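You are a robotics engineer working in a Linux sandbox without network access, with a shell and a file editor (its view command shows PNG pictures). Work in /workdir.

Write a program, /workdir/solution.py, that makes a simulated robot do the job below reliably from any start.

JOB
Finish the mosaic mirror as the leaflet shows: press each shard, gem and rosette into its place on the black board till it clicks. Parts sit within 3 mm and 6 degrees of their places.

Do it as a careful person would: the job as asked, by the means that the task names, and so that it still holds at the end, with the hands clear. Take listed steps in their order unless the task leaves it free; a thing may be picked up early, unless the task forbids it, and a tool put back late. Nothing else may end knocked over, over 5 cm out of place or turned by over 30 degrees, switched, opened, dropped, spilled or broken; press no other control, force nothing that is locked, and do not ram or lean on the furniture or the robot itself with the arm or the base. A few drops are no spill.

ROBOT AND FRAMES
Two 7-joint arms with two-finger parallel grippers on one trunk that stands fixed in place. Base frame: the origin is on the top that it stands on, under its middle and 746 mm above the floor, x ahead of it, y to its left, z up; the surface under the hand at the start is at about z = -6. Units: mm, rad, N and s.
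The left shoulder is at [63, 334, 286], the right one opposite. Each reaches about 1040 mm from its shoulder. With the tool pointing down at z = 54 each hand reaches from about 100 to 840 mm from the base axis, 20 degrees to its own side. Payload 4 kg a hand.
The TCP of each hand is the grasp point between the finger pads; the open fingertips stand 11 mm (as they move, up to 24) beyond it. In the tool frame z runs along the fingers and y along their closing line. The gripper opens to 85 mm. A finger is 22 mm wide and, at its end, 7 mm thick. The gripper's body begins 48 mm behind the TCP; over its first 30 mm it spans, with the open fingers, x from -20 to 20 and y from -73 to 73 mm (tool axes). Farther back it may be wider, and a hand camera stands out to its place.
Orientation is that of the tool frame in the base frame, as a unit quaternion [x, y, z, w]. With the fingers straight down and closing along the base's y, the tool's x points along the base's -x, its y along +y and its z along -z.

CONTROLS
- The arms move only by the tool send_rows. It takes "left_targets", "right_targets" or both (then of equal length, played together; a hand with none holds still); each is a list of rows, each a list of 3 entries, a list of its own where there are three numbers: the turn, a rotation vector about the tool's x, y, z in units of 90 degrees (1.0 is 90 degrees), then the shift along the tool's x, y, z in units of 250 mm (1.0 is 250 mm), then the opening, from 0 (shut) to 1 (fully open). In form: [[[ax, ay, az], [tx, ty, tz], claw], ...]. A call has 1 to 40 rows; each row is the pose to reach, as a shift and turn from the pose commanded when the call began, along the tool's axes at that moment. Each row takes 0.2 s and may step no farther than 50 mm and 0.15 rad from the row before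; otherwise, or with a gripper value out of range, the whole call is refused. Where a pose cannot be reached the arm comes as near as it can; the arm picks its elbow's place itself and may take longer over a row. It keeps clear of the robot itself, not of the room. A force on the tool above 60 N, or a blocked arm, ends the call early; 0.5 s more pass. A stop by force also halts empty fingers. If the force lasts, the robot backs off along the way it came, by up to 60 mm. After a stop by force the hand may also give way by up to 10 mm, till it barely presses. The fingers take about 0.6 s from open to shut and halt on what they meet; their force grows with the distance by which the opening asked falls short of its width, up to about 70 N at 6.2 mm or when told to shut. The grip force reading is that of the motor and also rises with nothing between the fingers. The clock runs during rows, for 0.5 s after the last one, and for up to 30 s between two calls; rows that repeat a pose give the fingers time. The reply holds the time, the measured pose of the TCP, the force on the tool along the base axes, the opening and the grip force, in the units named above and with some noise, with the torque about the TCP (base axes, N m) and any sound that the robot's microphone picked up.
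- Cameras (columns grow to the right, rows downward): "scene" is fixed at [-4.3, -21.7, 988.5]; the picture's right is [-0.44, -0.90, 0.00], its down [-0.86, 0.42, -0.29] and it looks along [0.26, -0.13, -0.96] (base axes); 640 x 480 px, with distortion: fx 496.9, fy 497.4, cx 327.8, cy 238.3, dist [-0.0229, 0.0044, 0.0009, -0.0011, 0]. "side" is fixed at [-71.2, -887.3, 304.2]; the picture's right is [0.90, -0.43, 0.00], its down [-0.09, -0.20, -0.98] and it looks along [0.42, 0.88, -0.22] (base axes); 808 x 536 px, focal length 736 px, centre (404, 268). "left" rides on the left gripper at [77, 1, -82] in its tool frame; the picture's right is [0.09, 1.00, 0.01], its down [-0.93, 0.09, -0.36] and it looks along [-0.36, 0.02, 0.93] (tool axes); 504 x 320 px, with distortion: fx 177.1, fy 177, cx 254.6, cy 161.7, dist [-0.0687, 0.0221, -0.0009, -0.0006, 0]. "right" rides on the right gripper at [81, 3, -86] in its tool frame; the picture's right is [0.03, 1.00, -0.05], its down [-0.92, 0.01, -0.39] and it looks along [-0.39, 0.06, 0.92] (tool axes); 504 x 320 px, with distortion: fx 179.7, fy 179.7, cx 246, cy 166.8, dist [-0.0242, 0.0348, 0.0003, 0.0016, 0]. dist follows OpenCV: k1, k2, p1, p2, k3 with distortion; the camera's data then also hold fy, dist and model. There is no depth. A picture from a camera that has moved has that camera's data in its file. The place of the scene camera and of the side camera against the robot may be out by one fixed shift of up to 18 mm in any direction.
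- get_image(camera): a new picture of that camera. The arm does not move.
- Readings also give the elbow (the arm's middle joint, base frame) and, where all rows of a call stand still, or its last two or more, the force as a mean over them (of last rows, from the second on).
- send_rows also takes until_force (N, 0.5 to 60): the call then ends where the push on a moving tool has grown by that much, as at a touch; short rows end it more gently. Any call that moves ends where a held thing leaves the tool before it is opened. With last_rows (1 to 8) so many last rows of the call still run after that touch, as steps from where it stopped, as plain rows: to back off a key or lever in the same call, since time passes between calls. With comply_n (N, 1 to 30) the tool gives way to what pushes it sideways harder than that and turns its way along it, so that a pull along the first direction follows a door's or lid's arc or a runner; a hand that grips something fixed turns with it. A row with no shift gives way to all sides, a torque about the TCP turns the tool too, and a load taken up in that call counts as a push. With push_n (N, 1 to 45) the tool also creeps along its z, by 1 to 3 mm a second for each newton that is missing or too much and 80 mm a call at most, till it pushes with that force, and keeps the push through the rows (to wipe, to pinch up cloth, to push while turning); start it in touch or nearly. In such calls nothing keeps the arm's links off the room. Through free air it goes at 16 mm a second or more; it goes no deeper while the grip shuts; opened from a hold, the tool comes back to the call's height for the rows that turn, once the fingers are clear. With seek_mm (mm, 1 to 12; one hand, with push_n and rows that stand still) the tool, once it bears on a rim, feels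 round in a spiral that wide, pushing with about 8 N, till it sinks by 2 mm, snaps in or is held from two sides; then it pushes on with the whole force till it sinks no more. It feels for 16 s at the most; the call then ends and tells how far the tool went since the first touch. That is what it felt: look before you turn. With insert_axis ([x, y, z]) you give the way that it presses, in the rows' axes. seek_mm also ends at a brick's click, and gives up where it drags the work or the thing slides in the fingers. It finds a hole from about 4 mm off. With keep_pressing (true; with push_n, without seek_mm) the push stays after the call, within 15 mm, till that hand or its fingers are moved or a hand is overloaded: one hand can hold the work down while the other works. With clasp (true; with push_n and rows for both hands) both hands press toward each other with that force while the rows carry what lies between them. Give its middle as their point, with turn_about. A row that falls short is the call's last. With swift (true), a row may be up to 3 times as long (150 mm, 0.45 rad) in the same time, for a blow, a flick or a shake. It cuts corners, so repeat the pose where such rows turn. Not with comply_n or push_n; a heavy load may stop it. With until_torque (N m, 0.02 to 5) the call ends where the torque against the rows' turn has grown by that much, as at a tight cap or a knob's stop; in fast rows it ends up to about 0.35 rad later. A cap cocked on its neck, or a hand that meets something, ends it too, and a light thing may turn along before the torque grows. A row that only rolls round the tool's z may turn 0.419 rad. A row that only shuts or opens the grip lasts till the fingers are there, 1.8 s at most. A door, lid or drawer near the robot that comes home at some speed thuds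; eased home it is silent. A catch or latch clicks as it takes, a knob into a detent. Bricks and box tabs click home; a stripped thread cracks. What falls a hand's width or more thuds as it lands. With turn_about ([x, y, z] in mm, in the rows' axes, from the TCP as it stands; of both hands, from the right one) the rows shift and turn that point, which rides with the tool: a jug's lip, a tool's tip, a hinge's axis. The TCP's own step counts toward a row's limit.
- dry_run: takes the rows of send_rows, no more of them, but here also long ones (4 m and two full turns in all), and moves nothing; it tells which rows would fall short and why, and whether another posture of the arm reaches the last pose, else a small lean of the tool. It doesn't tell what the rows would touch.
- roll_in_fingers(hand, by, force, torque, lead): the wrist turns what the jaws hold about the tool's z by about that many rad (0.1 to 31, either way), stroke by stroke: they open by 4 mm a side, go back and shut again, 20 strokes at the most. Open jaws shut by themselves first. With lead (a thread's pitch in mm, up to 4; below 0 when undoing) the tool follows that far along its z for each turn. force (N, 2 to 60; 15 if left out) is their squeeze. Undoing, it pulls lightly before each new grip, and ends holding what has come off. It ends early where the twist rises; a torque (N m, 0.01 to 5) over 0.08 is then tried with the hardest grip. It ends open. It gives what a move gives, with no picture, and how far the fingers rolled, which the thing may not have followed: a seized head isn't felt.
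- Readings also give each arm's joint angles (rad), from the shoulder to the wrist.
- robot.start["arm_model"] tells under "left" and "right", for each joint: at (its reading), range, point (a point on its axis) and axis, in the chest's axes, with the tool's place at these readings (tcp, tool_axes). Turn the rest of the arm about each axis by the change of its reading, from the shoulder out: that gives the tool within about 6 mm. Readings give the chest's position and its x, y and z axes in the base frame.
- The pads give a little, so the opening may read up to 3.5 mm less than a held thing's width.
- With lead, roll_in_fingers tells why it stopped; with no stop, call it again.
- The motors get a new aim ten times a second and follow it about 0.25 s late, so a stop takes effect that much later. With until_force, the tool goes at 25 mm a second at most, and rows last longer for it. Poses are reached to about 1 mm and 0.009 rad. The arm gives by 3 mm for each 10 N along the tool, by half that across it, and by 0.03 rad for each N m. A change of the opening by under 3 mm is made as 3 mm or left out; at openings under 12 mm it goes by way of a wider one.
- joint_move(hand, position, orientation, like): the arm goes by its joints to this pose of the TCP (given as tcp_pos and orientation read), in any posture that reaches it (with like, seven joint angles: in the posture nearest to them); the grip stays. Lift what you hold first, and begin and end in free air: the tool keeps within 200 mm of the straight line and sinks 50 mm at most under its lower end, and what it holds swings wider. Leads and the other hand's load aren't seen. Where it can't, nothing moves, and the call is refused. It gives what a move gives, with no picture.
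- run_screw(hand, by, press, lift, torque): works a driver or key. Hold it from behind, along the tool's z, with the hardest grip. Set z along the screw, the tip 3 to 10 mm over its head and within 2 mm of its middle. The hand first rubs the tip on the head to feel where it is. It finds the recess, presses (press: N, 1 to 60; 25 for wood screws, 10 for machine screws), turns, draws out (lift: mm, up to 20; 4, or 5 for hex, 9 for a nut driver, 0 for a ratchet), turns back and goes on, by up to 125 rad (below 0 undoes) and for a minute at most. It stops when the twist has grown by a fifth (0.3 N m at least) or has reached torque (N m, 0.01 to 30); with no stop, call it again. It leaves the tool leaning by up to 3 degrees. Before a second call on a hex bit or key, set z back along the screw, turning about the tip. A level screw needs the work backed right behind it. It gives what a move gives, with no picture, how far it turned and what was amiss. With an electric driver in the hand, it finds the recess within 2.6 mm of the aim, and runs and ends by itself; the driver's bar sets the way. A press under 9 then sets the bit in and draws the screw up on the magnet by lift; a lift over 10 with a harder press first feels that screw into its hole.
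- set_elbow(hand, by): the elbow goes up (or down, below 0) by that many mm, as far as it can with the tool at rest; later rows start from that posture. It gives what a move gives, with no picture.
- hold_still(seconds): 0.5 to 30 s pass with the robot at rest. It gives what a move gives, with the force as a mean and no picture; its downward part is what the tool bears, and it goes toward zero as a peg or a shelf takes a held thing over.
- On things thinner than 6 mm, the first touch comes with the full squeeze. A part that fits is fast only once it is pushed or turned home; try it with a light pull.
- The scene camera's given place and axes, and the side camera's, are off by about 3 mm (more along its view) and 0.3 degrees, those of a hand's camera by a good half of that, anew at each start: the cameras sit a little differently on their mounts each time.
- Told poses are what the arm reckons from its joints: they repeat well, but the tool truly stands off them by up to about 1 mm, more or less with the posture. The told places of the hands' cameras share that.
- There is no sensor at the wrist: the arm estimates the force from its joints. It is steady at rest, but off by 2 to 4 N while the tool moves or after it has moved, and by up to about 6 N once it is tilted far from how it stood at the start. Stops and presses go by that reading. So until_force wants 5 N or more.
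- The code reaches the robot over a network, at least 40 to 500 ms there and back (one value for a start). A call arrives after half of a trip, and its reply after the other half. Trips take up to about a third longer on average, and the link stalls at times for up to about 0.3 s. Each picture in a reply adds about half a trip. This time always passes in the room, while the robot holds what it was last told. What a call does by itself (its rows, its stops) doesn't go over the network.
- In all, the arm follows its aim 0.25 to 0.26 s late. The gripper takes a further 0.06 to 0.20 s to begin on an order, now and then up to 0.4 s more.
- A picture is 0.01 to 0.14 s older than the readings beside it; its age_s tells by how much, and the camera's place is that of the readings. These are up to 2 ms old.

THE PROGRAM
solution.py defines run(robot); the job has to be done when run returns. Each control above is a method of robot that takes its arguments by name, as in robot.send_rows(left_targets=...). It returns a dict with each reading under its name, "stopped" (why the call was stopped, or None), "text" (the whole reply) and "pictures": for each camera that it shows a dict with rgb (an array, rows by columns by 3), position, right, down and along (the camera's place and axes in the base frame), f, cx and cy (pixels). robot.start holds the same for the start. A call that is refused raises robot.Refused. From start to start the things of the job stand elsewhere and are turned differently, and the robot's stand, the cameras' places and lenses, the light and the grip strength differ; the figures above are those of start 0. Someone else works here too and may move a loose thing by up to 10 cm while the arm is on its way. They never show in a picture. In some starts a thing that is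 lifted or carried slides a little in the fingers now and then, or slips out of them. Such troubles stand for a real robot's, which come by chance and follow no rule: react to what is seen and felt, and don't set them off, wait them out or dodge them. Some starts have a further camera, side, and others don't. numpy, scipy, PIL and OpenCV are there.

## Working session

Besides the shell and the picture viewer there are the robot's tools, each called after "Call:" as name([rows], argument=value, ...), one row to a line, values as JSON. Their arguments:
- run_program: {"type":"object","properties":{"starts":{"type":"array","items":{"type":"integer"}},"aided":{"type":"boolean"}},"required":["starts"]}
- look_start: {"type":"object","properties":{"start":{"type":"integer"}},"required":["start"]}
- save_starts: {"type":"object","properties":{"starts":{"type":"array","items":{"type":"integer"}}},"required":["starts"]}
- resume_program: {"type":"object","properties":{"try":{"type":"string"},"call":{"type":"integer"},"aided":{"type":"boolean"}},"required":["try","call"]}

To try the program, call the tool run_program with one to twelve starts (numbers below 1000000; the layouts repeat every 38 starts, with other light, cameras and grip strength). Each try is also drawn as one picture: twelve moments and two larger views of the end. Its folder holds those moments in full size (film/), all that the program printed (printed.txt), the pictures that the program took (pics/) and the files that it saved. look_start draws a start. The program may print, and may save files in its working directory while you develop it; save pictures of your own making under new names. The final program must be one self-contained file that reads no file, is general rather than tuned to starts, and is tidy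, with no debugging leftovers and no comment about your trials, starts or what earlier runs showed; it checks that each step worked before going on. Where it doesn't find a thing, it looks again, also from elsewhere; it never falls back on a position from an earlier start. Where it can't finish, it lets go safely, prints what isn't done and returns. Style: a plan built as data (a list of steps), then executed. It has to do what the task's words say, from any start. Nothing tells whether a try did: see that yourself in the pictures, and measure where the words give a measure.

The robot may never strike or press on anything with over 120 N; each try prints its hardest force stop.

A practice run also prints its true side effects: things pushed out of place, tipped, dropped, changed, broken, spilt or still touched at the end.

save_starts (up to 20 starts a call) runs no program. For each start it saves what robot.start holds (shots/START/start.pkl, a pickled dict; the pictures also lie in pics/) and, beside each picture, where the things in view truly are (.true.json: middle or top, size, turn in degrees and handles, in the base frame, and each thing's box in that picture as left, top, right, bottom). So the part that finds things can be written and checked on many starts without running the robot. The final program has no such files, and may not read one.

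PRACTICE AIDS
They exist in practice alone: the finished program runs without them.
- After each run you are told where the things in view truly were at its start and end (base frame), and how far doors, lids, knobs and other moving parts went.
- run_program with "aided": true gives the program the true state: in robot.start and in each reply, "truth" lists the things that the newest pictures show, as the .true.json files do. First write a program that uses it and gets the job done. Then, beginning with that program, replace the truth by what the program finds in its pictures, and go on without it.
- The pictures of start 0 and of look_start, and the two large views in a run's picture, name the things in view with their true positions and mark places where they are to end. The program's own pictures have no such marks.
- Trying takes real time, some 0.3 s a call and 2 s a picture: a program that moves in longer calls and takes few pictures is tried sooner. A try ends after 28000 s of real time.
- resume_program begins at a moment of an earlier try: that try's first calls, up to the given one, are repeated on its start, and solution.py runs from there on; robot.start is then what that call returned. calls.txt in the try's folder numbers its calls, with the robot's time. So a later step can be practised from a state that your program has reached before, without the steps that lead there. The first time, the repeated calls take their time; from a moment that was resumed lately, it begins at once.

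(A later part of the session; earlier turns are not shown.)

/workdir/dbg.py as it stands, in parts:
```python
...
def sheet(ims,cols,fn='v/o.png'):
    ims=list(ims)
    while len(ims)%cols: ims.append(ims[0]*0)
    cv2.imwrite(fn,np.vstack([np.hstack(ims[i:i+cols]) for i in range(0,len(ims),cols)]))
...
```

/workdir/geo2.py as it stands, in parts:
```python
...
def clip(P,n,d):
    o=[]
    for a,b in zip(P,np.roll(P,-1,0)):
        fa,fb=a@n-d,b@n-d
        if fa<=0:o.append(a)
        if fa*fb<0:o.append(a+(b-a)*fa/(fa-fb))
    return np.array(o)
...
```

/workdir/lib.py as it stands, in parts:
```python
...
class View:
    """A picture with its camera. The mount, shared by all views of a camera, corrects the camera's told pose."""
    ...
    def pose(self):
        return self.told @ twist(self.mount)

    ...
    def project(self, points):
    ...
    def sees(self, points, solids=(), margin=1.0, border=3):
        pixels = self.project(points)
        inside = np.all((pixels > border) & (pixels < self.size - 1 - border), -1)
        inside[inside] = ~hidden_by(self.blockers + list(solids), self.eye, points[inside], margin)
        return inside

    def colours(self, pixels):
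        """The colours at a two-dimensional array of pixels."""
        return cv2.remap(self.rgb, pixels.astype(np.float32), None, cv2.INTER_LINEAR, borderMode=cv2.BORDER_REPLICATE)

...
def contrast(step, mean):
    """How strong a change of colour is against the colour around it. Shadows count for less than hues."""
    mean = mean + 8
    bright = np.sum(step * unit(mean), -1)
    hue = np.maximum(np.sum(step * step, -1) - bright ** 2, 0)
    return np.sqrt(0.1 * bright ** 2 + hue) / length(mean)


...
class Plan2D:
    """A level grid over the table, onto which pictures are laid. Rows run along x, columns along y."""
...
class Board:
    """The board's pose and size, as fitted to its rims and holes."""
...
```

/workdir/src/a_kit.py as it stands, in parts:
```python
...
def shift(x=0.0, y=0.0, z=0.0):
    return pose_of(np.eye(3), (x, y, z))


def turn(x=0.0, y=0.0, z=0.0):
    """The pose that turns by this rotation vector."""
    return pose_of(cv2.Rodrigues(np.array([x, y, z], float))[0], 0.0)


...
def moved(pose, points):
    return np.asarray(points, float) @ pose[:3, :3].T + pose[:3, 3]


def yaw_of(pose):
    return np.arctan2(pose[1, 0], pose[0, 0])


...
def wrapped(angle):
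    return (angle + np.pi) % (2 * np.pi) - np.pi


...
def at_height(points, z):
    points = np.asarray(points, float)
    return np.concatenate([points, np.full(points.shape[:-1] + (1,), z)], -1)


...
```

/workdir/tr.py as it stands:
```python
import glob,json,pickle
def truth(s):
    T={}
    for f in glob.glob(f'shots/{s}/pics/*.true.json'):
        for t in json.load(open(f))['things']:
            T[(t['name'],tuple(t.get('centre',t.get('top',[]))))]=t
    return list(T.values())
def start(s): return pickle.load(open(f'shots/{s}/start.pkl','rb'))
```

Call:
run_program(starts=[2,7,10,11,17,18,37,0], aided=true)

```text
start 2: the program ran to its end; ended at 115 s after 57 calls; force stops 0; side effects: none; picture: runs/009_start2/film.png
truly, at the start (base frame, mm): black mirror board middle [309.0, 47.0, 4.0], turned 7.0 degrees; blue shard middle [411.0, -159.0, 16.0], turned 133.0 degrees; yellow shard middle [254.0, 209.0, 16.0], turned -23.0 degrees; pink shard middle [384.0, -288.0, 16.0], turned 46.0 degrees; teal shard middle [309.0, -306.0, 16.0], turned -91.0 degrees; orange shard middle [184.0, -222.0, 3.0], turned 19.0 degrees; purple shard middle [435.0, 331.0, 16.0], turned -115.0 degrees; green shard middle [333.0, 360.0, 16.0], turned 9.0 degrees; red shard middle [183.0, 419.0, 14.0], turned -20.0 degrees; white gem middle [339.0, 248.0, 16.0], turned 71.0 degrees; white gem middle [506.0, -200.0, 16.0], turned 114.0 degrees; gold rosette middle [417.0, 398.0, 11.0], turned 65.0 degrees; gold rosette middle [480.0, -147.0, 11.0], turned 143.0 degrees; gold rosette middle [435.0, 237.0, 11.0], turned 107.0 degrees; gold rosette middle [497.0, -308.0, 11.0], turned 68.0 degrees; second shard tray middle [381.0, -239.0, 1.0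], turned -84.0 degrees
truly, at the end (base frame, mm): black mirror board middle [309.0, 47.0, 4.0], turned 7.0 degrees; blue shard middle [411.0, -159.0, 16.0], turned 133.0 degrees; yellow shard middle [254.0, 209.0, 16.0], turned -23.0 degrees; pink shard middle [384.0, -288.0, 16.0], turned 46.0 degrees; teal shard middle [309.0, -306.0, 16.0], turned -91.0 degrees; orange shard middle [184.0, -222.0, 3.0], turned 19.0 degrees; purple shard middle [435.0, 331.0, 16.0], turned -115.0 degrees; green shard middle [333.0, 360.0, 16.0], turned 9.0 degrees; red shard middle [183.0, 419.0, 14.0], turned -20.0 degrees; white gem middle [339.0, 248.0, 16.0], turned 71.0 degrees; white gem middle [506.0, -200.0, 16.0], turned 114.0 degrees; gold rosette middle [417.0, 398.0, 11.0], turned 65.0 degrees; gold rosette middle [480.0, -147.0, 11.0], turned 143.0 degrees; gold rosette middle [435.0, 237.0, 11.0], turned 107.0 degrees; gold rosette middle [497.0, -308.0, 11.0], turned 68.0 degrees
[-0.83 -0.11 -0.1   1.5  -0.01  1.75  0.02] [-0.76 -0.11 -0.04  1.5  -0.01  1.75  0.02] [ 0.18 -0.14  0.3 ]
[-0.77 -0.11 -0.05  1.51 -0.01  1.75  0.02] [-0.68 -0.12  0.02  1.51  0.    1.75  0.01] [-0.27  0.49  0.2 ]
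left True 7.99 [8.78 0.2  8.78 6.6 ] [ 0.74  0.77 -0.01]
right True 11.13 [8.68 1.2  8.68 7.  ] [-0.08 -2.76 -1.3 ]
[310.47  35.26   8.73] 1.0373 [array([ 0.71,  1.14, -0.62]), array([ 0.32, -3.71,  0.94])] [-5.45 -8.27  5.82] [0.97 1.   0.91 0.95 0.95 0.98 1.   0.95 1.   1.   0.99 0.99 0.98]

start 7: the program crashed; ended at 20 s after 7 calls; force stops 0; side effects: none; picture: runs/009_start7/film.png
truly, at the start (base frame, mm): black mirror board middle [322.0, -98.0, 4.0], turned -69.0 degrees; blue shard middle [434.0, -296.0, 14.0], turned 143.0 degrees; yellow shard middle [265.0, 104.0, 14.0], turned -133.0 degrees; pink shard middle [333.0, 230.0, 14.0], turned -82.0 degrees; teal shard middle [329.0, -409.0, 14.0], turned 46.0 degrees; orange shard middle [276.0, -352.0, 13.0], turned 141.0 degrees; purple shard middle [336.0, 159.0, 14.0], turned 66.0 degrees; green shard middle [431.0, -413.0, 14.0], turned -89.0 degrees; red shard middle [152.0, 190.0, 8.0], turned 74.0 degrees; white gem middle [414.0, 216.0, 14.0], turned -177.0 degrees; white gem middle [557.0, -315.0, 3.0], turned 166.0 degrees; gold rosette middle [387.0, 280.0, 10.0], turned -55.0 degrees; gold rosette middle [484.0, -260.0, 10.0], turned 45.0 degrees; gold rosette middle [430.0, 148.0, 10.0], turned 114.0 degrees; gold rosette middle [519.0, -393.0, 10.0], turned -69.0 degrees; blue shorts middle [358.0, 458.0, 33.0], its own corners (two of the hem, then the upper outer ends) [[357.0, 504.0, 1.0], [233.0, 464.0, 1.0], [260.0, 363.0, 5.0], [410.0, 374.0, 2.0]], the middle of its top edge [289.0, 419.0, 1.0], 18% lying open
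truly, at the end (base frame, mm): black mirror board middle [322.0, -98.0, 4.0], turned -69.0 degrees; blue shard middle [434.0, -296.0, 14.0], turned 143.0 degrees; yellow shard middle [265.0, 104.0, 14.0], turned -133.0 degrees; pink shard middle [333.0, 230.0, 14.0], turned -82.0 degrees; teal shard middle [329.0, -409.0, 14.0], turned 46.0 degrees; orange shard middle [276.0, -352.0, 13.0], turned 141.0 degrees; purple shard middle [336.0, 159.0, 14.0], turned 66.0 degrees; green shard middle [431.0, -413.0, 14.0], turned -89.0 degrees; red shard middle [152.0, 190.0, 8.0], turned 74.0 degrees; white gem middle [414.0, 216.0, 14.0], turned -177.0 degrees; white gem middle [557.0, -315.0, 3.0], turned 166.0 degrees; gold rosette middle [387.0, 280.0, 10.0], turned -55.0 degrees; gold rosette middle [484.0, -260.0, 10.0], turned 45.0 degrees; gold rosette middle [430.0, 148.0, 10.0], turned 114.0 degrees; gold rosette middle [519.0, -393.0, 10.0], turned -69.0 degrees; blue shorts middle [358.0, 458.0, 33.0], its own corners (two of the hem, then the upper outer ends) [[357.0, 504.0, 1.0], [233.0, 464.0, 1.0], [260.0, 363.0, 5.0], [410.0, 374.0, 2.0]], the middle of its top edge [289.0, 419.0, 1.0], 18% lying open
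[-1.52 -0.13 -0.66  1.49 -0.08  1.75  0.15] [-0.89 -0.12 -0.15  1.5  -0.02  1.75  0.03] [-0.53  0.19 -0.2 ]
[-1.18 -0.11 -0.39  1.5  -0.05  1.75  0.08] [-0.7  -0.11  0.    1.51 -0.    1.75  0.01] [ 0.25 -0.19 -0.2 ]
Traceback (most recent call last):
  File "solution.py", line 852, in run
    a.travel(a.above(p,h,spin),fixed); V.append(a.look()); log.append((a.side,V[-1]))
    ~~~~~~~~^^^^^^^^^^^^^^^^^^^^^^^^^
  File "solution.py", line 760, in travel
    raise Setback(f"the {self.side} arm finds no way")
<run_path>.Setback: the left arm finds no way

start 10: the program ran to its end; ended at 112 s after 57 calls; force stops 0; side effects: none; picture: runs/009_start10/film.png
truly, at the start (base frame, mm): black mirror board middle [266.0, -55.0, 5.0], turned -93.0 degrees; blue shard middle [218.0, -410.0, 15.0], turned 86.0 degrees; yellow shard middle [211.0, 162.0, 12.0], turned 39.0 degrees; pink shard middle [388.0, 247.0, 15.0], turned -92.0 degrees; teal shard middle [332.0, -298.0, 15.0], turned -90.0 degrees; orange shard middle [198.0, -264.0, 15.0], turned 170.0 degrees; purple shard middle [356.0, 150.0, 15.0], turned -103.0 degrees; green shard middle [310.0, -405.0, 15.0], turned 112.0 degrees; red shard middle [222.0, 301.0, 12.0], turned -98.0 degrees; white gem middle [481.0, 198.0, 15.0], turned 142.0 degrees; white gem middle [463.0, -343.0, 4.0], turned 106.0 degrees; gold rosette middle [460.0, 265.0, 11.0], turned -123.0 degrees; gold rosette middle [402.0, -282.0, 11.0], turned -104.0 degrees; gold rosette middle [447.0, 126.0, 11.0], turned -81.0 degrees; gold rosette middle [398.0, -422.0, 11.0], turned 32.0 degrees; mirror leaflet middle [613.0, -22.0, 129.0], turned -91.0 degrees
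truly, at the end (base frame, mm): black mirror board middle [266.0, -55.0, 5.0], turned -93.0 degrees; blue shard middle [218.0, -410.0, 15.0], turned 86.0 degrees; yellow shard middle [211.0, 162.0, 12.0], turned 39.0 degrees; pink shard middle [388.0, 247.0, 15.0], turned -92.0 degrees; teal shard middle [332.0, -298.0, 15.0], turned -90.0 degrees; orange shard middle [198.0, -264.0, 15.0], turned 170.0 degrees; purple shard middle [356.0, 150.0, 15.0], turned -103.0 degrees; green shard middle [310.0, -405.0, 15.0], turned 112.0 degrees; red shard middle [222.0, 301.0, 12.0], turned -98.0 degrees; white gem middle [481.0, 198.0, 15.0], turned 142.0 degrees; white gem middle [463.0, -343.0, 4.0], turned 106.0 degrees; gold rosette middle [460.0, 265.0, 11.0], turned -123.0 degrees; gold rosette middle [402.0, -282.0, 11.0], turned -104.0 degrees; gold rosette middle [447.0, 126.0, 11.0], turned -81.0 degrees; gold rosette middle [398.0, -422.0, 11.0], turned 32.0 degrees
[-1.29 -0.12 -0.49  1.49 -0.05  1.75  0.09] [-0.76 -0.11 -0.05  1.5  -0.01  1.75  0.01] [-0.14  0.24  0.1 ]
[-0.56 -0.12  0.12  1.51  0.01  1.75 -0.01] [-0.67 -0.11  0.03  1.51  0.    1.75  0.  ] [ 0.09 -0.33  0.2 ]
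left True 10.14 [9.28 1.9  9.28 9.  ] [0.56 0.93 0.48]
right True 9.32 [8.98 2.2  8.88 7.7 ] [ 0.82 -0.57 -0.33]
[255.92 -55.07   9.08] 0.8906 [array([0.3 , 0.28, 0.94]), array([ 0.66, -0.51,  0.62])] [-8.8  -4.99  0.43] [0.58 0.   0.74 0.95 0.98 0.99 0.99 1.   0.85 0.93 0.99 0.97 0.97]

start 11: the program ran to its end; ended at 117 s after 57 calls; force stops 0; side effects: none; picture: runs/009_start11/film.png
truly, at the start (base frame, mm): black mirror board middle [351.0, -31.0, 2.0], turned -98.0 degrees; blue shard middle [517.0, 243.0, 13.0], turned 66.0 degrees; yellow shard middle [204.0, 240.0, 6.0], turned -19.0 degrees; pink shard middle [347.0, -353.0, 13.0], turned -64.0 degrees; teal shard middle [351.0, -232.0, 13.0], turned -72.0 degrees; orange shard middle [175.0, -238.0, 11.0], turned 132.0 degrees; purple shard middle [375.0, 145.0, 13.0], turned 91.0 degrees; green shard middle [391.0, 219.0, 13.0], turned 107.0 degrees; red shard middle [267.0, 370.0, 13.0], turned 24.0 degrees; white gem middle [252.0, -348.0, 13.0], turned -128.0 degrees; white gem middle [473.0, -339.0, 12.0], turned 80.0 degrees; gold rosette middle [513.0, 303.0, 9.0], turned -5.0 degrees; gold rosette middle [439.0, -240.0, 9.0], turned -81.0 degrees; gold rosette middle [492.0, 146.0, 9.0], turned 57.0 degrees; gold rosette middle [417.0, -397.0, 9.0], turned -52.0 degrees; purple t-shirt middle [403.0, -570.0, 32.0], its own corners (two of the hem, then the upper outer ends) [[418.0, -491.0, -2.0], [426.0, -569.0, -2.0], [303.0, -573.0, -3.0], [483.0, -520.0, -1.0]], the middle of its top edge [338.0, -653.0, -2.0], 17% lying open
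truly, at the end (base frame, mm): black mirror board middle [351.0, -31.0, 2.0], turned -98.0 degrees; blue shard middle [517.0, 243.0, 13.0], turned 66.0 degrees; yellow shard middle [204.0, 240.0, 6.0], turned -19.0 degrees; pink shard middle [347.0, -353.0, 13.0], turned -64.0 degrees; teal shard middle [351.0, -232.0, 13.0], turned -72.0 degrees; orange shard middle [175.0, -238.0, 11.0], turned 132.0 degrees; purple shard middle [375.0, 145.0, 13.0], turned 91.0 degrees; green shard middle [391.0, 219.0, 13.0], turned 107.0 degrees; red shard middle [267.0, 370.0, 13.0], turned 24.0 degrees; white gem middle [252.0, -348.0, 13.0], turned -128.0 degrees; white gem middle [473.0, -339.0, 12.0], turned 80.0 degrees; gold rosette middle [513.0, 303.0, 9.0], turned -5.0 degrees; gold rosette middle [439.0, -240.0, 9.0], turned -81.0 degrees; gold rosette middle [492.0, 146.0, 9.0], turned 57.0 degrees; gold rosette middle [417.0, -397.0, 9.0], turned -52.0 degrees; purple t-shirt middle [403.0, -570.0, 32.0], its own corners (two of the hem, then the upper outer ends) [[418.0, -491.0, -2.0], [426.0, -569.0, -2.0], [303.0, -573.0, -3.0], [483.0, -520.0, -1.0]], the middle of its top edge [338.0, -653.0, -2.0], 17% lying open
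[ 0.25 -0.19  0.73  1.52  0.13  1.76 -0.2 ] [-0.61 -0.12  0.07  1.51  0.01  1.75 -0.01] [-0.1   0.55 -0.3 ]
[-0.12 -0.15  0.48  1.52  0.07  1.75 -0.1 ] [-0.65 -0.12  0.05  1.51  0.    1.75 -0.  ] [-0.66 -0.08  0.1 ]
left True 4.46 [7.58 1.4  7.48 7.7 ] [ 1.37 -2.05 -1.08]
right True 7.97 [6.88 0.5  6.88 7.3 ] [2.18 1.06 0.9 ]
[339.6  -29.61   7.18] 1.0262 [array([ 1.45, -0.36, -4.28]), array([2.43, 0.45, 0.27])] [ 7.58 -0.11  1.63] [0.8  0.58 0.74 0.95 0.97 0.99 0.98 0.48 0.52 0.98 0.98 0.97 0.97]

start 17: the program ran to its end; ended at 109 s after 57 calls; force stops 0; side effects: none; picture: runs/009_start17/film.png
truly, at the start (base frame, mm): black mirror board middle [329.0, -72.0, 5.0], turned 13.0 degrees; blue shard middle [324.0, 173.0, 16.0], turned -151.0 degrees; yellow shard middle [260.0, 135.0, 16.0], turned 106.0 degrees; pink shard middle [416.0, -395.0, 16.0], turned -85.0 degrees; teal shard middle [394.0, -236.0, 16.0], turned 42.0 degrees; orange shard middle [274.0, -337.0, 16.0], turned 138.0 degrees; purple shard middle [307.0, -424.0, 16.0], turned 146.0 degrees; green shard middle [324.0, 262.0, 16.0], turned -142.0 degrees; red shard middle [139.0, 231.0, 3.0], turned 11.0 degrees; white gem middle [455.0, 239.0, 16.0], turned 90.0 degrees; white gem middle [506.0, -310.0, 16.0], turned 45.0 degrees; gold rosette middle [436.0, 294.0, 11.0], turned 5.0 degrees; gold rosette middle [495.0, -240.0, 11.0], turned 6.0 degrees; gold rosette middle [455.0, 135.0, 11.0], turned 84.0 degrees; gold rosette middle [523.0, -397.0, 11.0], turned 147.0 degrees; purple t-shirt middle [562.0, -570.0, 34.0], its own corners (two of the hem, then the upper outer ends) [[554.0, -490.0, 0.0], [583.0, -562.0, 0.0], [467.0, -601.0, 0.0], [625.0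, -499.0, 1.0]], the middle of its top edge [523.0, -669.0, 0.0], 17% lying open
truly, at the end (base frame, mm): black mirror board middle [329.0, -72.0, 5.0], turned 13.0 degrees; blue shard middle [324.0, 173.0, 16.0], turned -151.0 degrees; yellow shard middle [260.0, 135.0, 16.0], turned 106.0 degrees; pink shard middle [416.0, -395.0, 16.0], turned -85.0 degrees; teal shard middle [394.0, -236.0, 16.0], turned 42.0 degrees; orange shard middle [274.0, -337.0, 16.0], turned 138.0 degrees; purple shard middle [307.0, -424.0, 16.0], turned 146.0 degrees; green shard middle [324.0, 262.0, 16.0], turned -142.0 degrees; red shard middle [139.0, 231.0, 3.0], turned 11.0 degrees; white gem middle [455.0, 239.0, 16.0], turned 90.0 degrees; white gem middle [506.0, -310.0, 16.0], turned 45.0 degrees; gold rosette middle [436.0, 294.0, 11.0], turned 5.0 degrees; gold rosette middle [495.0, -240.0, 11.0], turned 6.0 degrees; gold rosette middle [455.0, 135.0, 11.0], turned 84.0 degrees; gold rosette middle [523.0, -397.0, 11.0], turned 147.0 degrees; blue shorts middle [416.0, 471.0, 32.0], its own corners (two of the hem, then the upper outer ends) [[420.0, 518.0, 0.0], [293.0, 489.0, 0.0], [310.0, 386.0, 4.0], [460.0, 383.0, 1.0]], the middle of its top edge [345.0, 440.0, 0.0], 18% lying open
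[-0.28 -0.13  0.35  1.51  0.04  1.75 -0.06] [-0.63 -0.11  0.07  1.51  0.01  1.75  0.  ] [-0.18 -0.13 -0.1 ]
[ 0.16 -0.17  0.69  1.52  0.11  1.76 -0.17] [-0.61 -0.12  0.08  1.51  0.01  1.75 -0.01] [ 0.43 -0.18 -0.2 ]
left True 10.08 [10.08  2.4   9.98  9.4 ] [ 1.59 -0.06  0.07]
right True 9.21 [9.08 1.1  8.98 6.9 ] [1.9  0.28 0.05]
[331.24 -84.29   9.48] 1.0148 [array([ 1.63, -0.37,  1.2 ]), array([2.16, 0.78, 1.17])] [-2.13  8.99 11.01] [0.94 0.6  0.75 0.98 0.99 0.97 0.95 0.91 0.   0.95 0.97 0.98 0.98]

start 18: the program ran to its end; ended at 103 s after 57 calls; force stops 0; side effects: none; picture: runs/009_start18/film.png
truly, at the start (base frame, mm): black mirror board middle [309.0, -22.0, 8.0], turned -88.0 degrees; blue shard middle [368.0, -190.0, 18.0], turned 56.0 degrees; yellow shard middle [141.0, 218.0, 6.0], turned 18.0 degrees; pink shard middle [304.0, 301.0, 18.0], turned -76.0 degrees; teal shard middle [243.0, -371.0, 18.0], turned -119.0 degrees; orange shard middle [198.0, -246.0, 18.0], turned -8.0 degrees; purple shard middle [326.0, 223.0, 18.0], turned -44.0 degrees; green shard middle [327.0, -364.0, 18.0], turned 74.0 degrees; red shard middle [180.0, 390.0, 6.0], turned -36.0 degrees; white gem middle [422.0, 246.0, 18.0], turned -46.0 degrees; white gem middle [398.0, -287.0, 18.0], turned 147.0 degrees; gold rosette middle [407.0, 328.0, 13.0], turned -158.0 degrees; gold rosette middle [423.0, -217.0, 13.0], turned -8.0 degrees; gold rosette middle [414.0, 186.0, 13.0], turned -179.0 degrees; gold rosette middle [433.0, -359.0, 13.0], turned -27.0 degrees; mirror leaflet middle [601.0, -11.0, 131.0], turned -85.0 degrees
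truly, at the end (base frame, mm): black mirror board middle [309.0, -22.0, 8.0], turned -88.0 degrees; blue shard middle [368.0, -190.0, 18.0], turned 56.0 degrees; yellow shard middle [141.0, 218.0, 6.0], turned 18.0 degrees; pink shard middle [304.0, 301.0, 18.0], turned -76.0 degrees; teal shard middle [243.0, -371.0, 18.0], turned -119.0 degrees; orange shard middle [198.0, -246.0, 18.0], turned -8.0 degrees; purple shard middle [326.0, 223.0, 18.0], turned -44.0 degrees; green shard middle [327.0, -364.0, 18.0], turned 74.0 degrees; red shard middle [180.0, 390.0, 6.0], turned -36.0 degrees; white gem middle [422.0, 246.0, 18.0], turned -46.0 degrees; white gem middle [398.0, -287.0, 18.0], turned 147.0 degrees; gold rosette middle [407.0, 328.0, 13.0], turned -158.0 degrees; gold rosette middle [423.0, -217.0, 13.0], turned -8.0 degrees; gold rosette middle [414.0, 186.0, 13.0], turned -179.0 degrees; gold rosette middle [433.0, -359.0, 13.0], turned -27.0 degrees; blue shorts middle [419.0, 508.0, 36.0], its own corners (two of the hem, then the upper outer ends) [[427.0, 554.0, 4.0], [298.0, 537.0, 4.0], [306.0, 432.0, 8.0], [456.0, 417.0, 5.0]], the middle of its top edge [345.0, 483.0, 4.0], 18% lying open
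[ 0.74 -0.35  0.95  1.53  0.29  1.81 -0.45] [-0.26 -0.14  0.36  1.52  0.05  1.75 -0.07] [ 0.02 -0.26  0.1 ]
[-0.44 -0.12  0.22  1.51  0.03  1.75 -0.04] [-0.66 -0.11  0.04  1.5   0.    1.75 -0.  ] [ 0.41  0.21 -0.1 ]
left True 9.6 [11.48  2.3  11.38  7.7 ] [ 2.38 -0.29 -0.5 ]
right True 10.28 [11.98  0.1  11.88  7.4 ] [ 1.35 -0.64 -0.34]
[298.41 -22.76  11.63] 0.9156 [array([ 2.22,  0.44, -2.1 ]), array([ 1.93,  0.01, -2.17])] [-1.57 -0.37 -1.74] [0.64 1.   0.69 0.92 0.98 0.99 0.98 1.   1.   0.96 0.98 0.97 0.98]

start 37: the program ran to its end; ended at 110 s after 57 calls; force stops 0; side effects: none; picture: runs/009_start37/film.png
truly, at the start (base frame, mm): black mirror board middle [309.0, 15.0, 0.0], turned -98.0 degrees; blue shard middle [342.0, -206.0, 10.0], turned 90.0 degrees; yellow shard middle [172.0, 222.0, 6.0], turned -109.0 degrees; pink shard middle [271.0, -313.0, 10.0], turned -37.0 degrees; teal shard middle [387.0, 359.0, 10.0], turned 69.0 degrees; orange shard middle [447.0, 204.0, 10.0], turned -52.0 degrees; purple shard middle [309.0, 258.0, 10.0], turned 50.0 degrees; green shard middle [314.0, 331.0, 10.0], turned 122.0 degrees; red shard middle [172.0, 388.0, 6.0], turned 99.0 degrees; white gem middle [477.0, 303.0, 5.0], turned 51.0 degrees; white gem middle [219.0, 312.0, 10.0], turned 112.0 degrees; gold rosette middle [192.0, -322.0, 6.0], turned 142.0 degrees; gold rosette middle [221.0, 228.0, 6.0], turned -71.0 degrees; gold rosette middle [209.0, -176.0, 6.0], turned 22.0 degrees; gold rosette middle [229.0, 374.0, 6.0], turned 105.0 degrees; mirror leaflet middle [588.0, 21.0, 123.0], turned -93.0 degrees
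truly, at the end (base frame, mm): black mirror board middle [332.0, 19.0, 0.0], turned -99.0 degrees; blue shard middle [342.0, -206.0, 10.0], turned 90.0 degrees; yellow shard middle [172.0, 222.0, 6.0], turned -109.0 degrees; pink shard middle [271.0, -313.0, 10.0], turned -37.0 degrees; teal shard middle [387.0, 359.0, 10.0], turned 69.0 degrees; orange shard middle [447.0, 204.0, 10.0], turned -52.0 degrees; purple shard middle [309.0, 258.0, 10.0], turned 50.0 degrees; green shard middle [314.0, 331.0, 10.0], turned 122.0 degrees; red shard middle [172.0, 388.0, 6.0], turned 99.0 degrees; white gem middle [477.0, 303.0, 5.0], turned 51.0 degrees; white gem middle [219.0, 312.0, 10.0], turned 112.0 degrees; gold rosette middle [192.0, -322.0, 6.0], turned 142.0 degrees; gold rosette middle [221.0, 228.0, 6.0], turned -71.0 degrees; gold rosette middle [209.0, -176.0, 6.0], turned 22.0 degrees; gold rosette middle [229.0, 374.0, 6.0], turned 105.0 degrees; purple t-shirt middle [398.0, -517.0, 30.0], its own corners (two of the hem, then the upper outer ends) [[407.0, -437.0, -3.0], [421.0, -514.0, -4.0], [299.0, -529.0, -4.0], [474.0, -461.0, -2.0]], the middle of its top edge [340.0, -603.0, -4.0], 17% lying open
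[ 0.34 -0.21  0.79  1.53  0.15  1.76 -0.23] [-0.62 -0.12  0.07  1.51  0.01  1.74 -0.01] [-0.11  0.25  0.2 ]
[-0.13 -0.15  0.46  1.52  0.07  1.75 -0.1 ] [-0.62 -0.12  0.07  1.51  0.01  1.75 -0.01] [-0.2   0.16 -0.2 ]
left True 2.85 [3.38 0.5  3.28 7.8 ] [-0.19  1.91 -0.21]
right True 3.97 [7.58 1.5  6.98 6.2 ] [ 0.63 -1.81 -0.91]
[299.09  18.28   5.13] 0.9458 [array([-0.28,  2.82, -2.37]), array([-0.71,  0.14, -3.71])] [-3.68 -5.25 -4.99] [0.91 0.19 0.63 0.89 0.98 0.99 0.99 0.41 0.72 0.89 0.97 0.02 0.02]

start 0: the program crashed; ended at 25 s after 7 calls; force stops 0; side effects: none; picture: runs/009_start0/film.png
truly, at the start (base frame, mm): black mirror board middle [249.0, -120.0, 3.0], turned -81.0 degrees; blue shard middle [319.0, 121.0, 13.0], turned 99.0 degrees; yellow shard middle [94.0, 69.0, 1.0], turned 18.0 degrees; pink shard middle [325.0, -438.0, 13.0], turned -166.0 degrees; teal shard middle [255.0, -445.0, 13.0], turned 113.0 degrees; orange shard middle [200.0, -359.0, 13.0], turned -23.0 degrees; purple shard middle [406.0, -350.0, 13.0], turned 161.0 degrees; green shard middle [283.0, 218.0, 13.0], turned 44.0 degrees; red shard middle [115.0, 201.0, 9.0], turned -135.0 degrees; white gem middle [375.0, 172.0, 13.0], turned -18.0 degrees; white gem middle [305.0, -315.0, 13.0], turned 156.0 degrees; gold rosette middle [354.0, 248.0, 9.0], turned 6.0 degrees; gold rosette middle [404.0, -293.0, 9.0], turned -51.0 degrees; gold rosette middle [372.0, 107.0, 9.0], turned -103.0 degrees; gold rosette middle [432.0, -432.0, 9.0], turned -106.0 degrees; mirror leaflet middle [568.0, -108.0, 127.0], turned -84.0 degrees
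truly, at the end (base frame, mm): black mirror board middle [249.0, -120.0, 3.0], turned -81.0 degrees; blue shard middle [319.0, 121.0, 13.0], turned 99.0 degrees; yellow shard middle [94.0, 69.0, 1.0], turned 18.0 degrees; pink shard middle [325.0, -438.0, 13.0], turned -166.0 degrees; teal shard middle [255.0, -445.0, 13.0], turned 113.0 degrees; orange shard middle [200.0, -359.0, 13.0], turned -23.0 degrees; purple shard middle [406.0, -350.0, 13.0], turned 161.0 degrees; green shard middle [283.0, 218.0, 13.0], turned 44.0 degrees; red shard middle [115.0, 201.0, 9.0], turned -135.0 degrees; white gem middle [375.0, 172.0, 13.0], turned -18.0 degrees; white gem middle [305.0, -315.0, 13.0], turned 156.0 degrees; gold rosette middle [354.0, 248.0, 9.0], turned 6.0 degrees; gold rosette middle [404.0, -293.0, 9.0], turned -51.0 degrees; gold rosette middle [372.0, 107.0, 9.0], turned -103.0 degrees; gold rosette middle [432.0, -432.0, 9.0], turned -106.0 degrees; blue shorts middle [368.0, 427.0, 32.0], its own corners (two of the hem, then the upper outer ends) [[373.0, 473.0, 0.0], [245.0, 450.0, -1.0], [258.0, 346.0, 4.0], [408.0, 337.0, 0.0]], the middle of its top edge [295.0, 398.0, 0.0], 18% lying open
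[ 0.03 -0.16  0.58  1.52  0.09  1.75 -0.13] [-0.66 -0.12  0.04  1.51  0.    1.75  0.  ] [-0.2  -0.16 -0.4 ]
[ 1.54  0.19  2.52  1.53 -0.11  1.77  0.27] [-0.81 -0.11 -0.09  1.5  -0.01  1.75  0.01] [ 0.12 -0.44  0.2 ]
Traceback (most recent call last):
  File "solution.py", line 852, in run
    a.travel(a.above(p,h,spin),fixed); V.append(a.look()); log.append((a.side,V[-1]))
    ~~~~~~~~^^^^^^^^^^^^^^^^^^^^^^^^^
  File "solution.py", line 760, in travel
    raise Setback(f"the {self.side} arm finds no way")
<run_path>.Setback: the left arm finds no way
```

```bash
cd /workdir && cat >> dbg.py <<'EOF'
import glob
def mkview(d):
    v=View.__new__(View); v.__dict__.update(d); v.rgb=v.rgb.astype(np.float32); return v
def survey(s):
    f=sorted(glob.glob(f'runs/00[89]_start{s}/log.pkl'))[-1]
    L,b,T=pickle.load(open(f,'rb'))
    return [mkview(d) for t,d in L],Board(b['pose'],b['scale'])
def bgr(v,size=None):
    im=np.clip(v.rgb,0,255).astype(np.uint8)[:,:,::-1].copy()
    return cv2.resize(im,size,interpolation=cv2.INTER_AREA) if size else im
SURV=[0,2,5,6,7,10,11,17,18,37]
EOF
python -c "
from dbg import *
ims=[]
for s in (5,6,37):
    V,b=survey(s); ims+=[bgr(V[k],(504,320)) for k in (0,1,2,3,7,8)]
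sheet(ims,3)"
```

```text
(no output)
```

View /workdir/v/o.png

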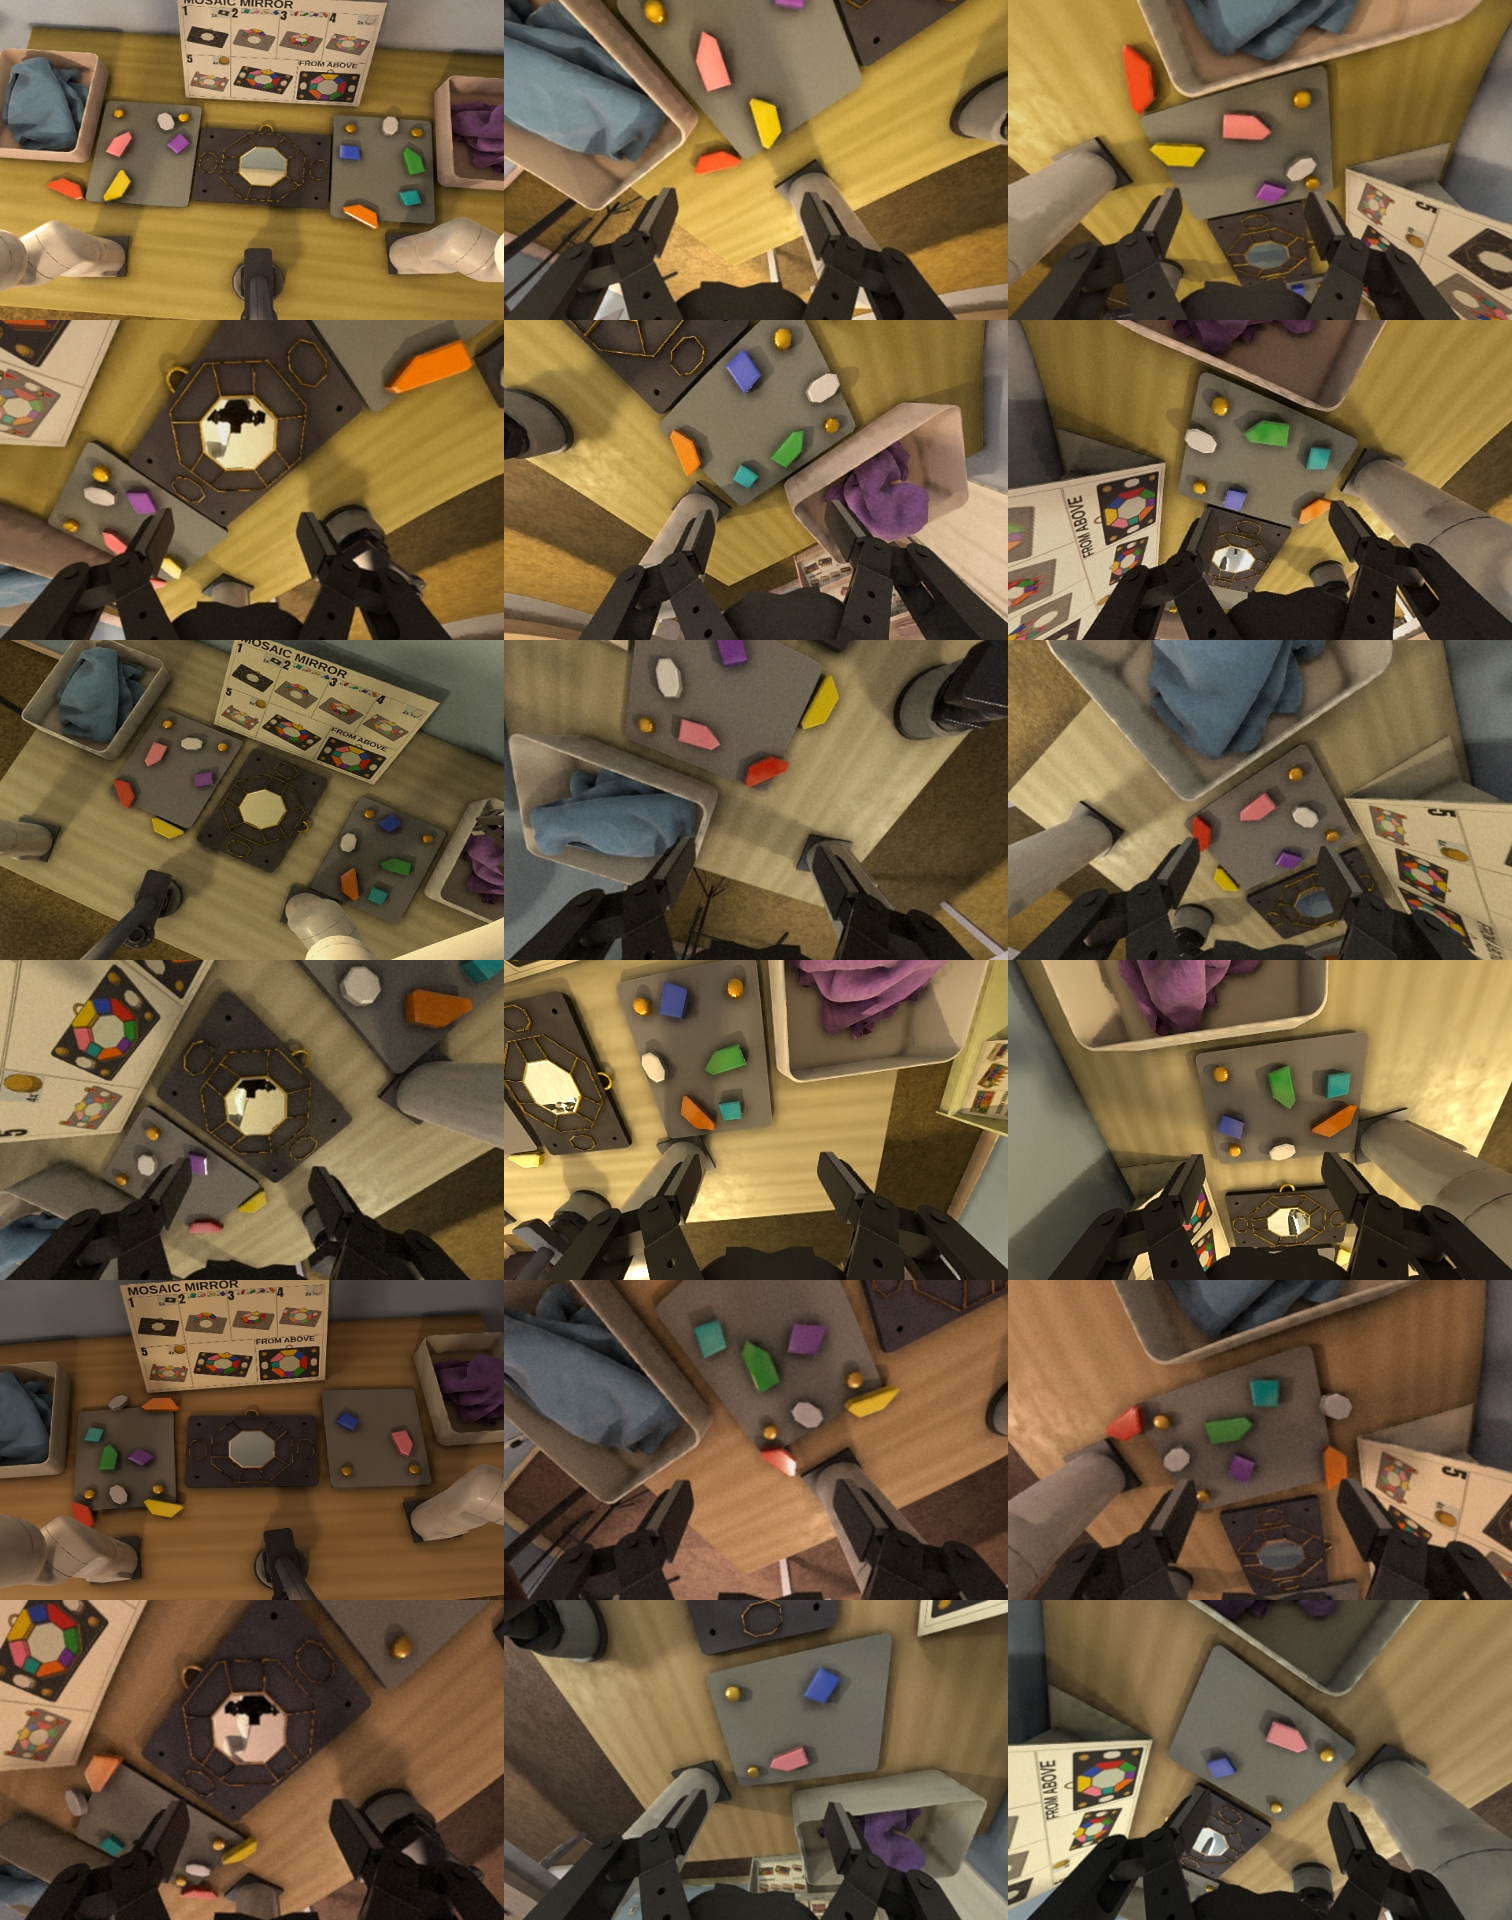

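```bash
cd /workdir && cat > t4.py <<'EOF'
from dbg import *; from tr import *
import time
def edge_maps(views,frame,grid,z):
    pts=moved(frame,at_height(grid.points,z)); tot=np.zeros((2,)+pts.shape[:2],np.float32); n=np.zeros(pts.shape[:2],np.float32)
    for v in views:
        seen=v.sees(pts,margin=4)
        c=cv2.GaussianBlur(v.colours(v.project(pts)),(0,0),.7)
        for k in(0,1):
            st=cv2.Sobel(c,cv2.CV_32F,k,1-k)/4; st=cv2.blur(st,(1,9) if k else (9,1))
            tot[k]+=np.tanh(contrast(st,c)/.06)*seen
        n+=seen
    return tot/np.maximum(n,1)
for s in [2,5,6,10,11,17,18]:
    V,b=survey(s)
    tr=[t for t in truth(s) if 'tray' in t['name']][0]; row=wrapped(2*(np.radians(tr['yaw'])+np.pi/2))/2
    for sd,vs in((1,[0,1,2,3]),(-1,[0,7,8,9])):
        best=[]
        g=Plan2D((-250,330 if sd>0 else -800),(400,800 if sd>0 else -330),2.)
        for z in np.arange(68,100,4):
          F=shift(*b.pose[:2,3],b.table)@turn(z=row)
          E=edge_maps([V[k] for k in vs],F,g,z)
          for dy in np.radians(np.arange(-8,8.1,1)):
            M=cv2.getRotationMatrix2D((E.shape[2]/2,E.shape[1]/2),np.degrees(dy),1)
            A=cv2.blur(cv2.warpAffine(E[0],M,E.shape[:0:-1]),(90,1)); B=cv2.blur(cv2.warpAffine(E[1],M,E.shape[:0:-1]),(1,130))
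            a=np.array([np.roll(A,h,0)+np.roll(A,-h,0) for h in range(68,90)]); c=np.array([np.roll(B,h,1)+np.roll(B,-h,1) for h in range(48,68)])
            S=a.max(0)+c.max(0); i=np.unravel_index(S.argmax(),S.shape)
            best.append((S.max(),z,np.degrees(dy),4*(68+a.argmax(0)[i]),4*(48+c.argmax(0)[i]),*g.points[i]))
        print(s,sd,round(b.scale,2),np.array(max(best)))
EOF
python t4.py; python -c "
from tr import *
for s in range(38):
    T=truth(s); print(s,[(t['name'][:6],t['yaw']) for t in T if any(k in t['name'] for k in('tub','tray','board','leaf')) and 'yaw' in t],[(t.get('size'),t.get('foot_top_z')) for t in T if 'tub' in t['name']])
" | cut -c1-220
```

```text
2 1 1.04 [  3.4  80.    0.  272.  208.  146.  522. ]
2 -1 1.04 [   2.45   80.      0.    272.    216.    148.   -532.  ]
0 [('black ', -81.0), ('mirror', -84.0)] []
1 [('black ', -94.0)] []
2 [('black ', 7.0), ('second', -84.0)] []
3 [('black ', -94.0), ('mirror', -92.0)] []
4 [('black ', -85.0), ('mirror', -85.0)] []
5 [('black ', -95.0), ('mirror', -94.0)] []
6 [('black ', 168.0)] []
7 [('black ', -69.0)] []
8 [('black ', -84.0), ('first ', -84.0)] []
9 [('black ', -101.0), ('first ', -101.0)] []
10 [('black ', -93.0), ('mirror', -91.0)] []
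11 [('black ', -98.0)] []
12 [('black ', -96.0), ('first ', -96.0)] []
13 [('black ', -78.0), ('mirror', -76.0)] []
14 [('black ', -83.0), ('second', -83.0)] []
15 [('black ', -78.0), ('mirror', -79.0)] []
16 [('black ', -97.0), ('mirror', -98.0)] []
17 [('black ', 13.0)] []
18 [('black ', -88.0), ('mirror', -85.0)] []
19 [('black ', -100.0)] []
20 [('black ', -96.0), ('mirror', -95.0)] []
21 [('black ', -88.0), ('mirror', -90.0)] []
22 [('black ', -86.0), ('mirror', -87.0)] []
23 [('black ', -92.0), ('mirror', -96.0)] []
24 [('black ', -82.0), ('second', -82.0)] []
25 [('black ', 9.0), ('mirror', -84.0)] []
26 [('black ', -99.0), ('mirror', -100.0)] []
27 [('black ', -81.0), ('mirror', -88.0)] []
28 [('black ', -99.0), ('second', -99.0)] []
29 [('black ', -78.0)] []
30 [('black ', -90.0), ('first ', -89.0)] []
31 [('black ', 17.0), ('mirror', -80.0)] []
32 [('black ', -101.0), ('first ', -100.0)] []
33 [('black ', -90.0), ('mirror', -90.0)] []
34 [('black ', -86.0), ('mirror', -86.0)] []
35 [('black ', -96.0), ('first ', -95.0)] []
36 [('black ', -97.0)] []
37 [('black ', -98.0), ('mirror', -93.0)] []Traceback (most recent call last):
  File "/workdir/t4.py", line 15, in <module>
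    tr=[t for t in truth(s) if 'tray' in t['name']][0]; row=wrapped(2*(np.radians(tr['yaw'])+np.pi/2))/2
       ~~~~~~~~~~~~~~~~~~~~~~~~~~~~~~~~~~~~~~~~~~~~^^^
IndexError: list index out of range
```

```bash
cd /workdir && sed -i "s/^    tr=.*/    row=wrapped(4*yaw_of(b.pose))\/4/; s/range(68,90)/range(60,80)/; s/4\*(68+/4*(60+/; s/range(48,68)/range(45,62)/; s/4\*(48+/4*(45+/" t4.py && python t4.py
```

```text
2 1 1.04 [  3.57  88.     0.   268.   208.   150.   514.  ]
2 -1 1.04 [   2.64   84.      0.    268.    212.    142.   -530.  ]
5 1 0.99 [  3.26  96.     0.   288.   224.   124.   514.  ]
5 -1 0.99 [   2.47   88.      0.    288.    180.    128.   -496.  ]
6 1 0.95 [  3.56  88.     0.   288.   224.    98.   494.  ]
6 -1 0.95 [   2.57   92.      0.    288.    224.    112.   -542.  ]
10 1 0.89 [  3.54  88.     0.   288.   204.   174.   510.  ]
10 -1 0.89 [   3.01   84.     -2.    292.    204.    196.   -528.  ]
11 1 1.03 [  3.29  84.     0.   308.   212.   130.   518.  ]
11 -1 1.03 [   3.05   68.      0.    240.    212.   -154.   -488.  ]
17 1 1.01 [  2.02  76.     4.   268.   192.   -78.   470.  ]
17 -1 1.01 [   2.42   80.      4.    264.    220.    106.   -512.  ]
18 1 0.92 [  2.78  92.    -2.   280.   180.   118.   502.  ]
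18 -1 0.92 [   3.1   84.    -1.   284.   208.   160.  -524. ]
```

```bash
cd /workdir && cat > t5.py <<'EOF'
from dbg import *; from tr import *
ims=[]
for s in [5,11,17,18]:
    V,b=survey(s); row=wrapped(4*yaw_of(b.pose))/4
    F=shift(*b.pose[:2,3],b.table)@turn(z=row)
    for sd,vs in((1,[0,1,2]),(-1,[0,7,8])):
        g=Plan2D((-150,300 if sd>0 else -700),(400,700 if sd>0 else -300),2.)
        pts=moved(F,at_height(g.points,88)); R=0;n=0
        for k in vs:
            v=V[k]; c=v.colours(v.project(pts)); seen=v.sees(pts,margin=4)
            ims.append((c*seen[...,None]).astype(np.uint8)[::-1,::-1,::-1].copy())
            l=np.log(c.mean(-1)+10); r=cv2.morphologyEx(cv2.GaussianBlur(l,(0,0),.8),cv2.MORPH_TOPHAT,np.ones((9,9),np.uint8)); R=R+np.tanh(r/.15)*seen; n=n+seen
        ims.append(cv2.cvtColor((R/np.maximum(n,1)*255).astype(np.uint8)[::-1,::-1].copy(),cv2.COLOR_GRAY2BGR))
sheet(ims,8)
EOF
python t5.py
```

```text
(no output)
```

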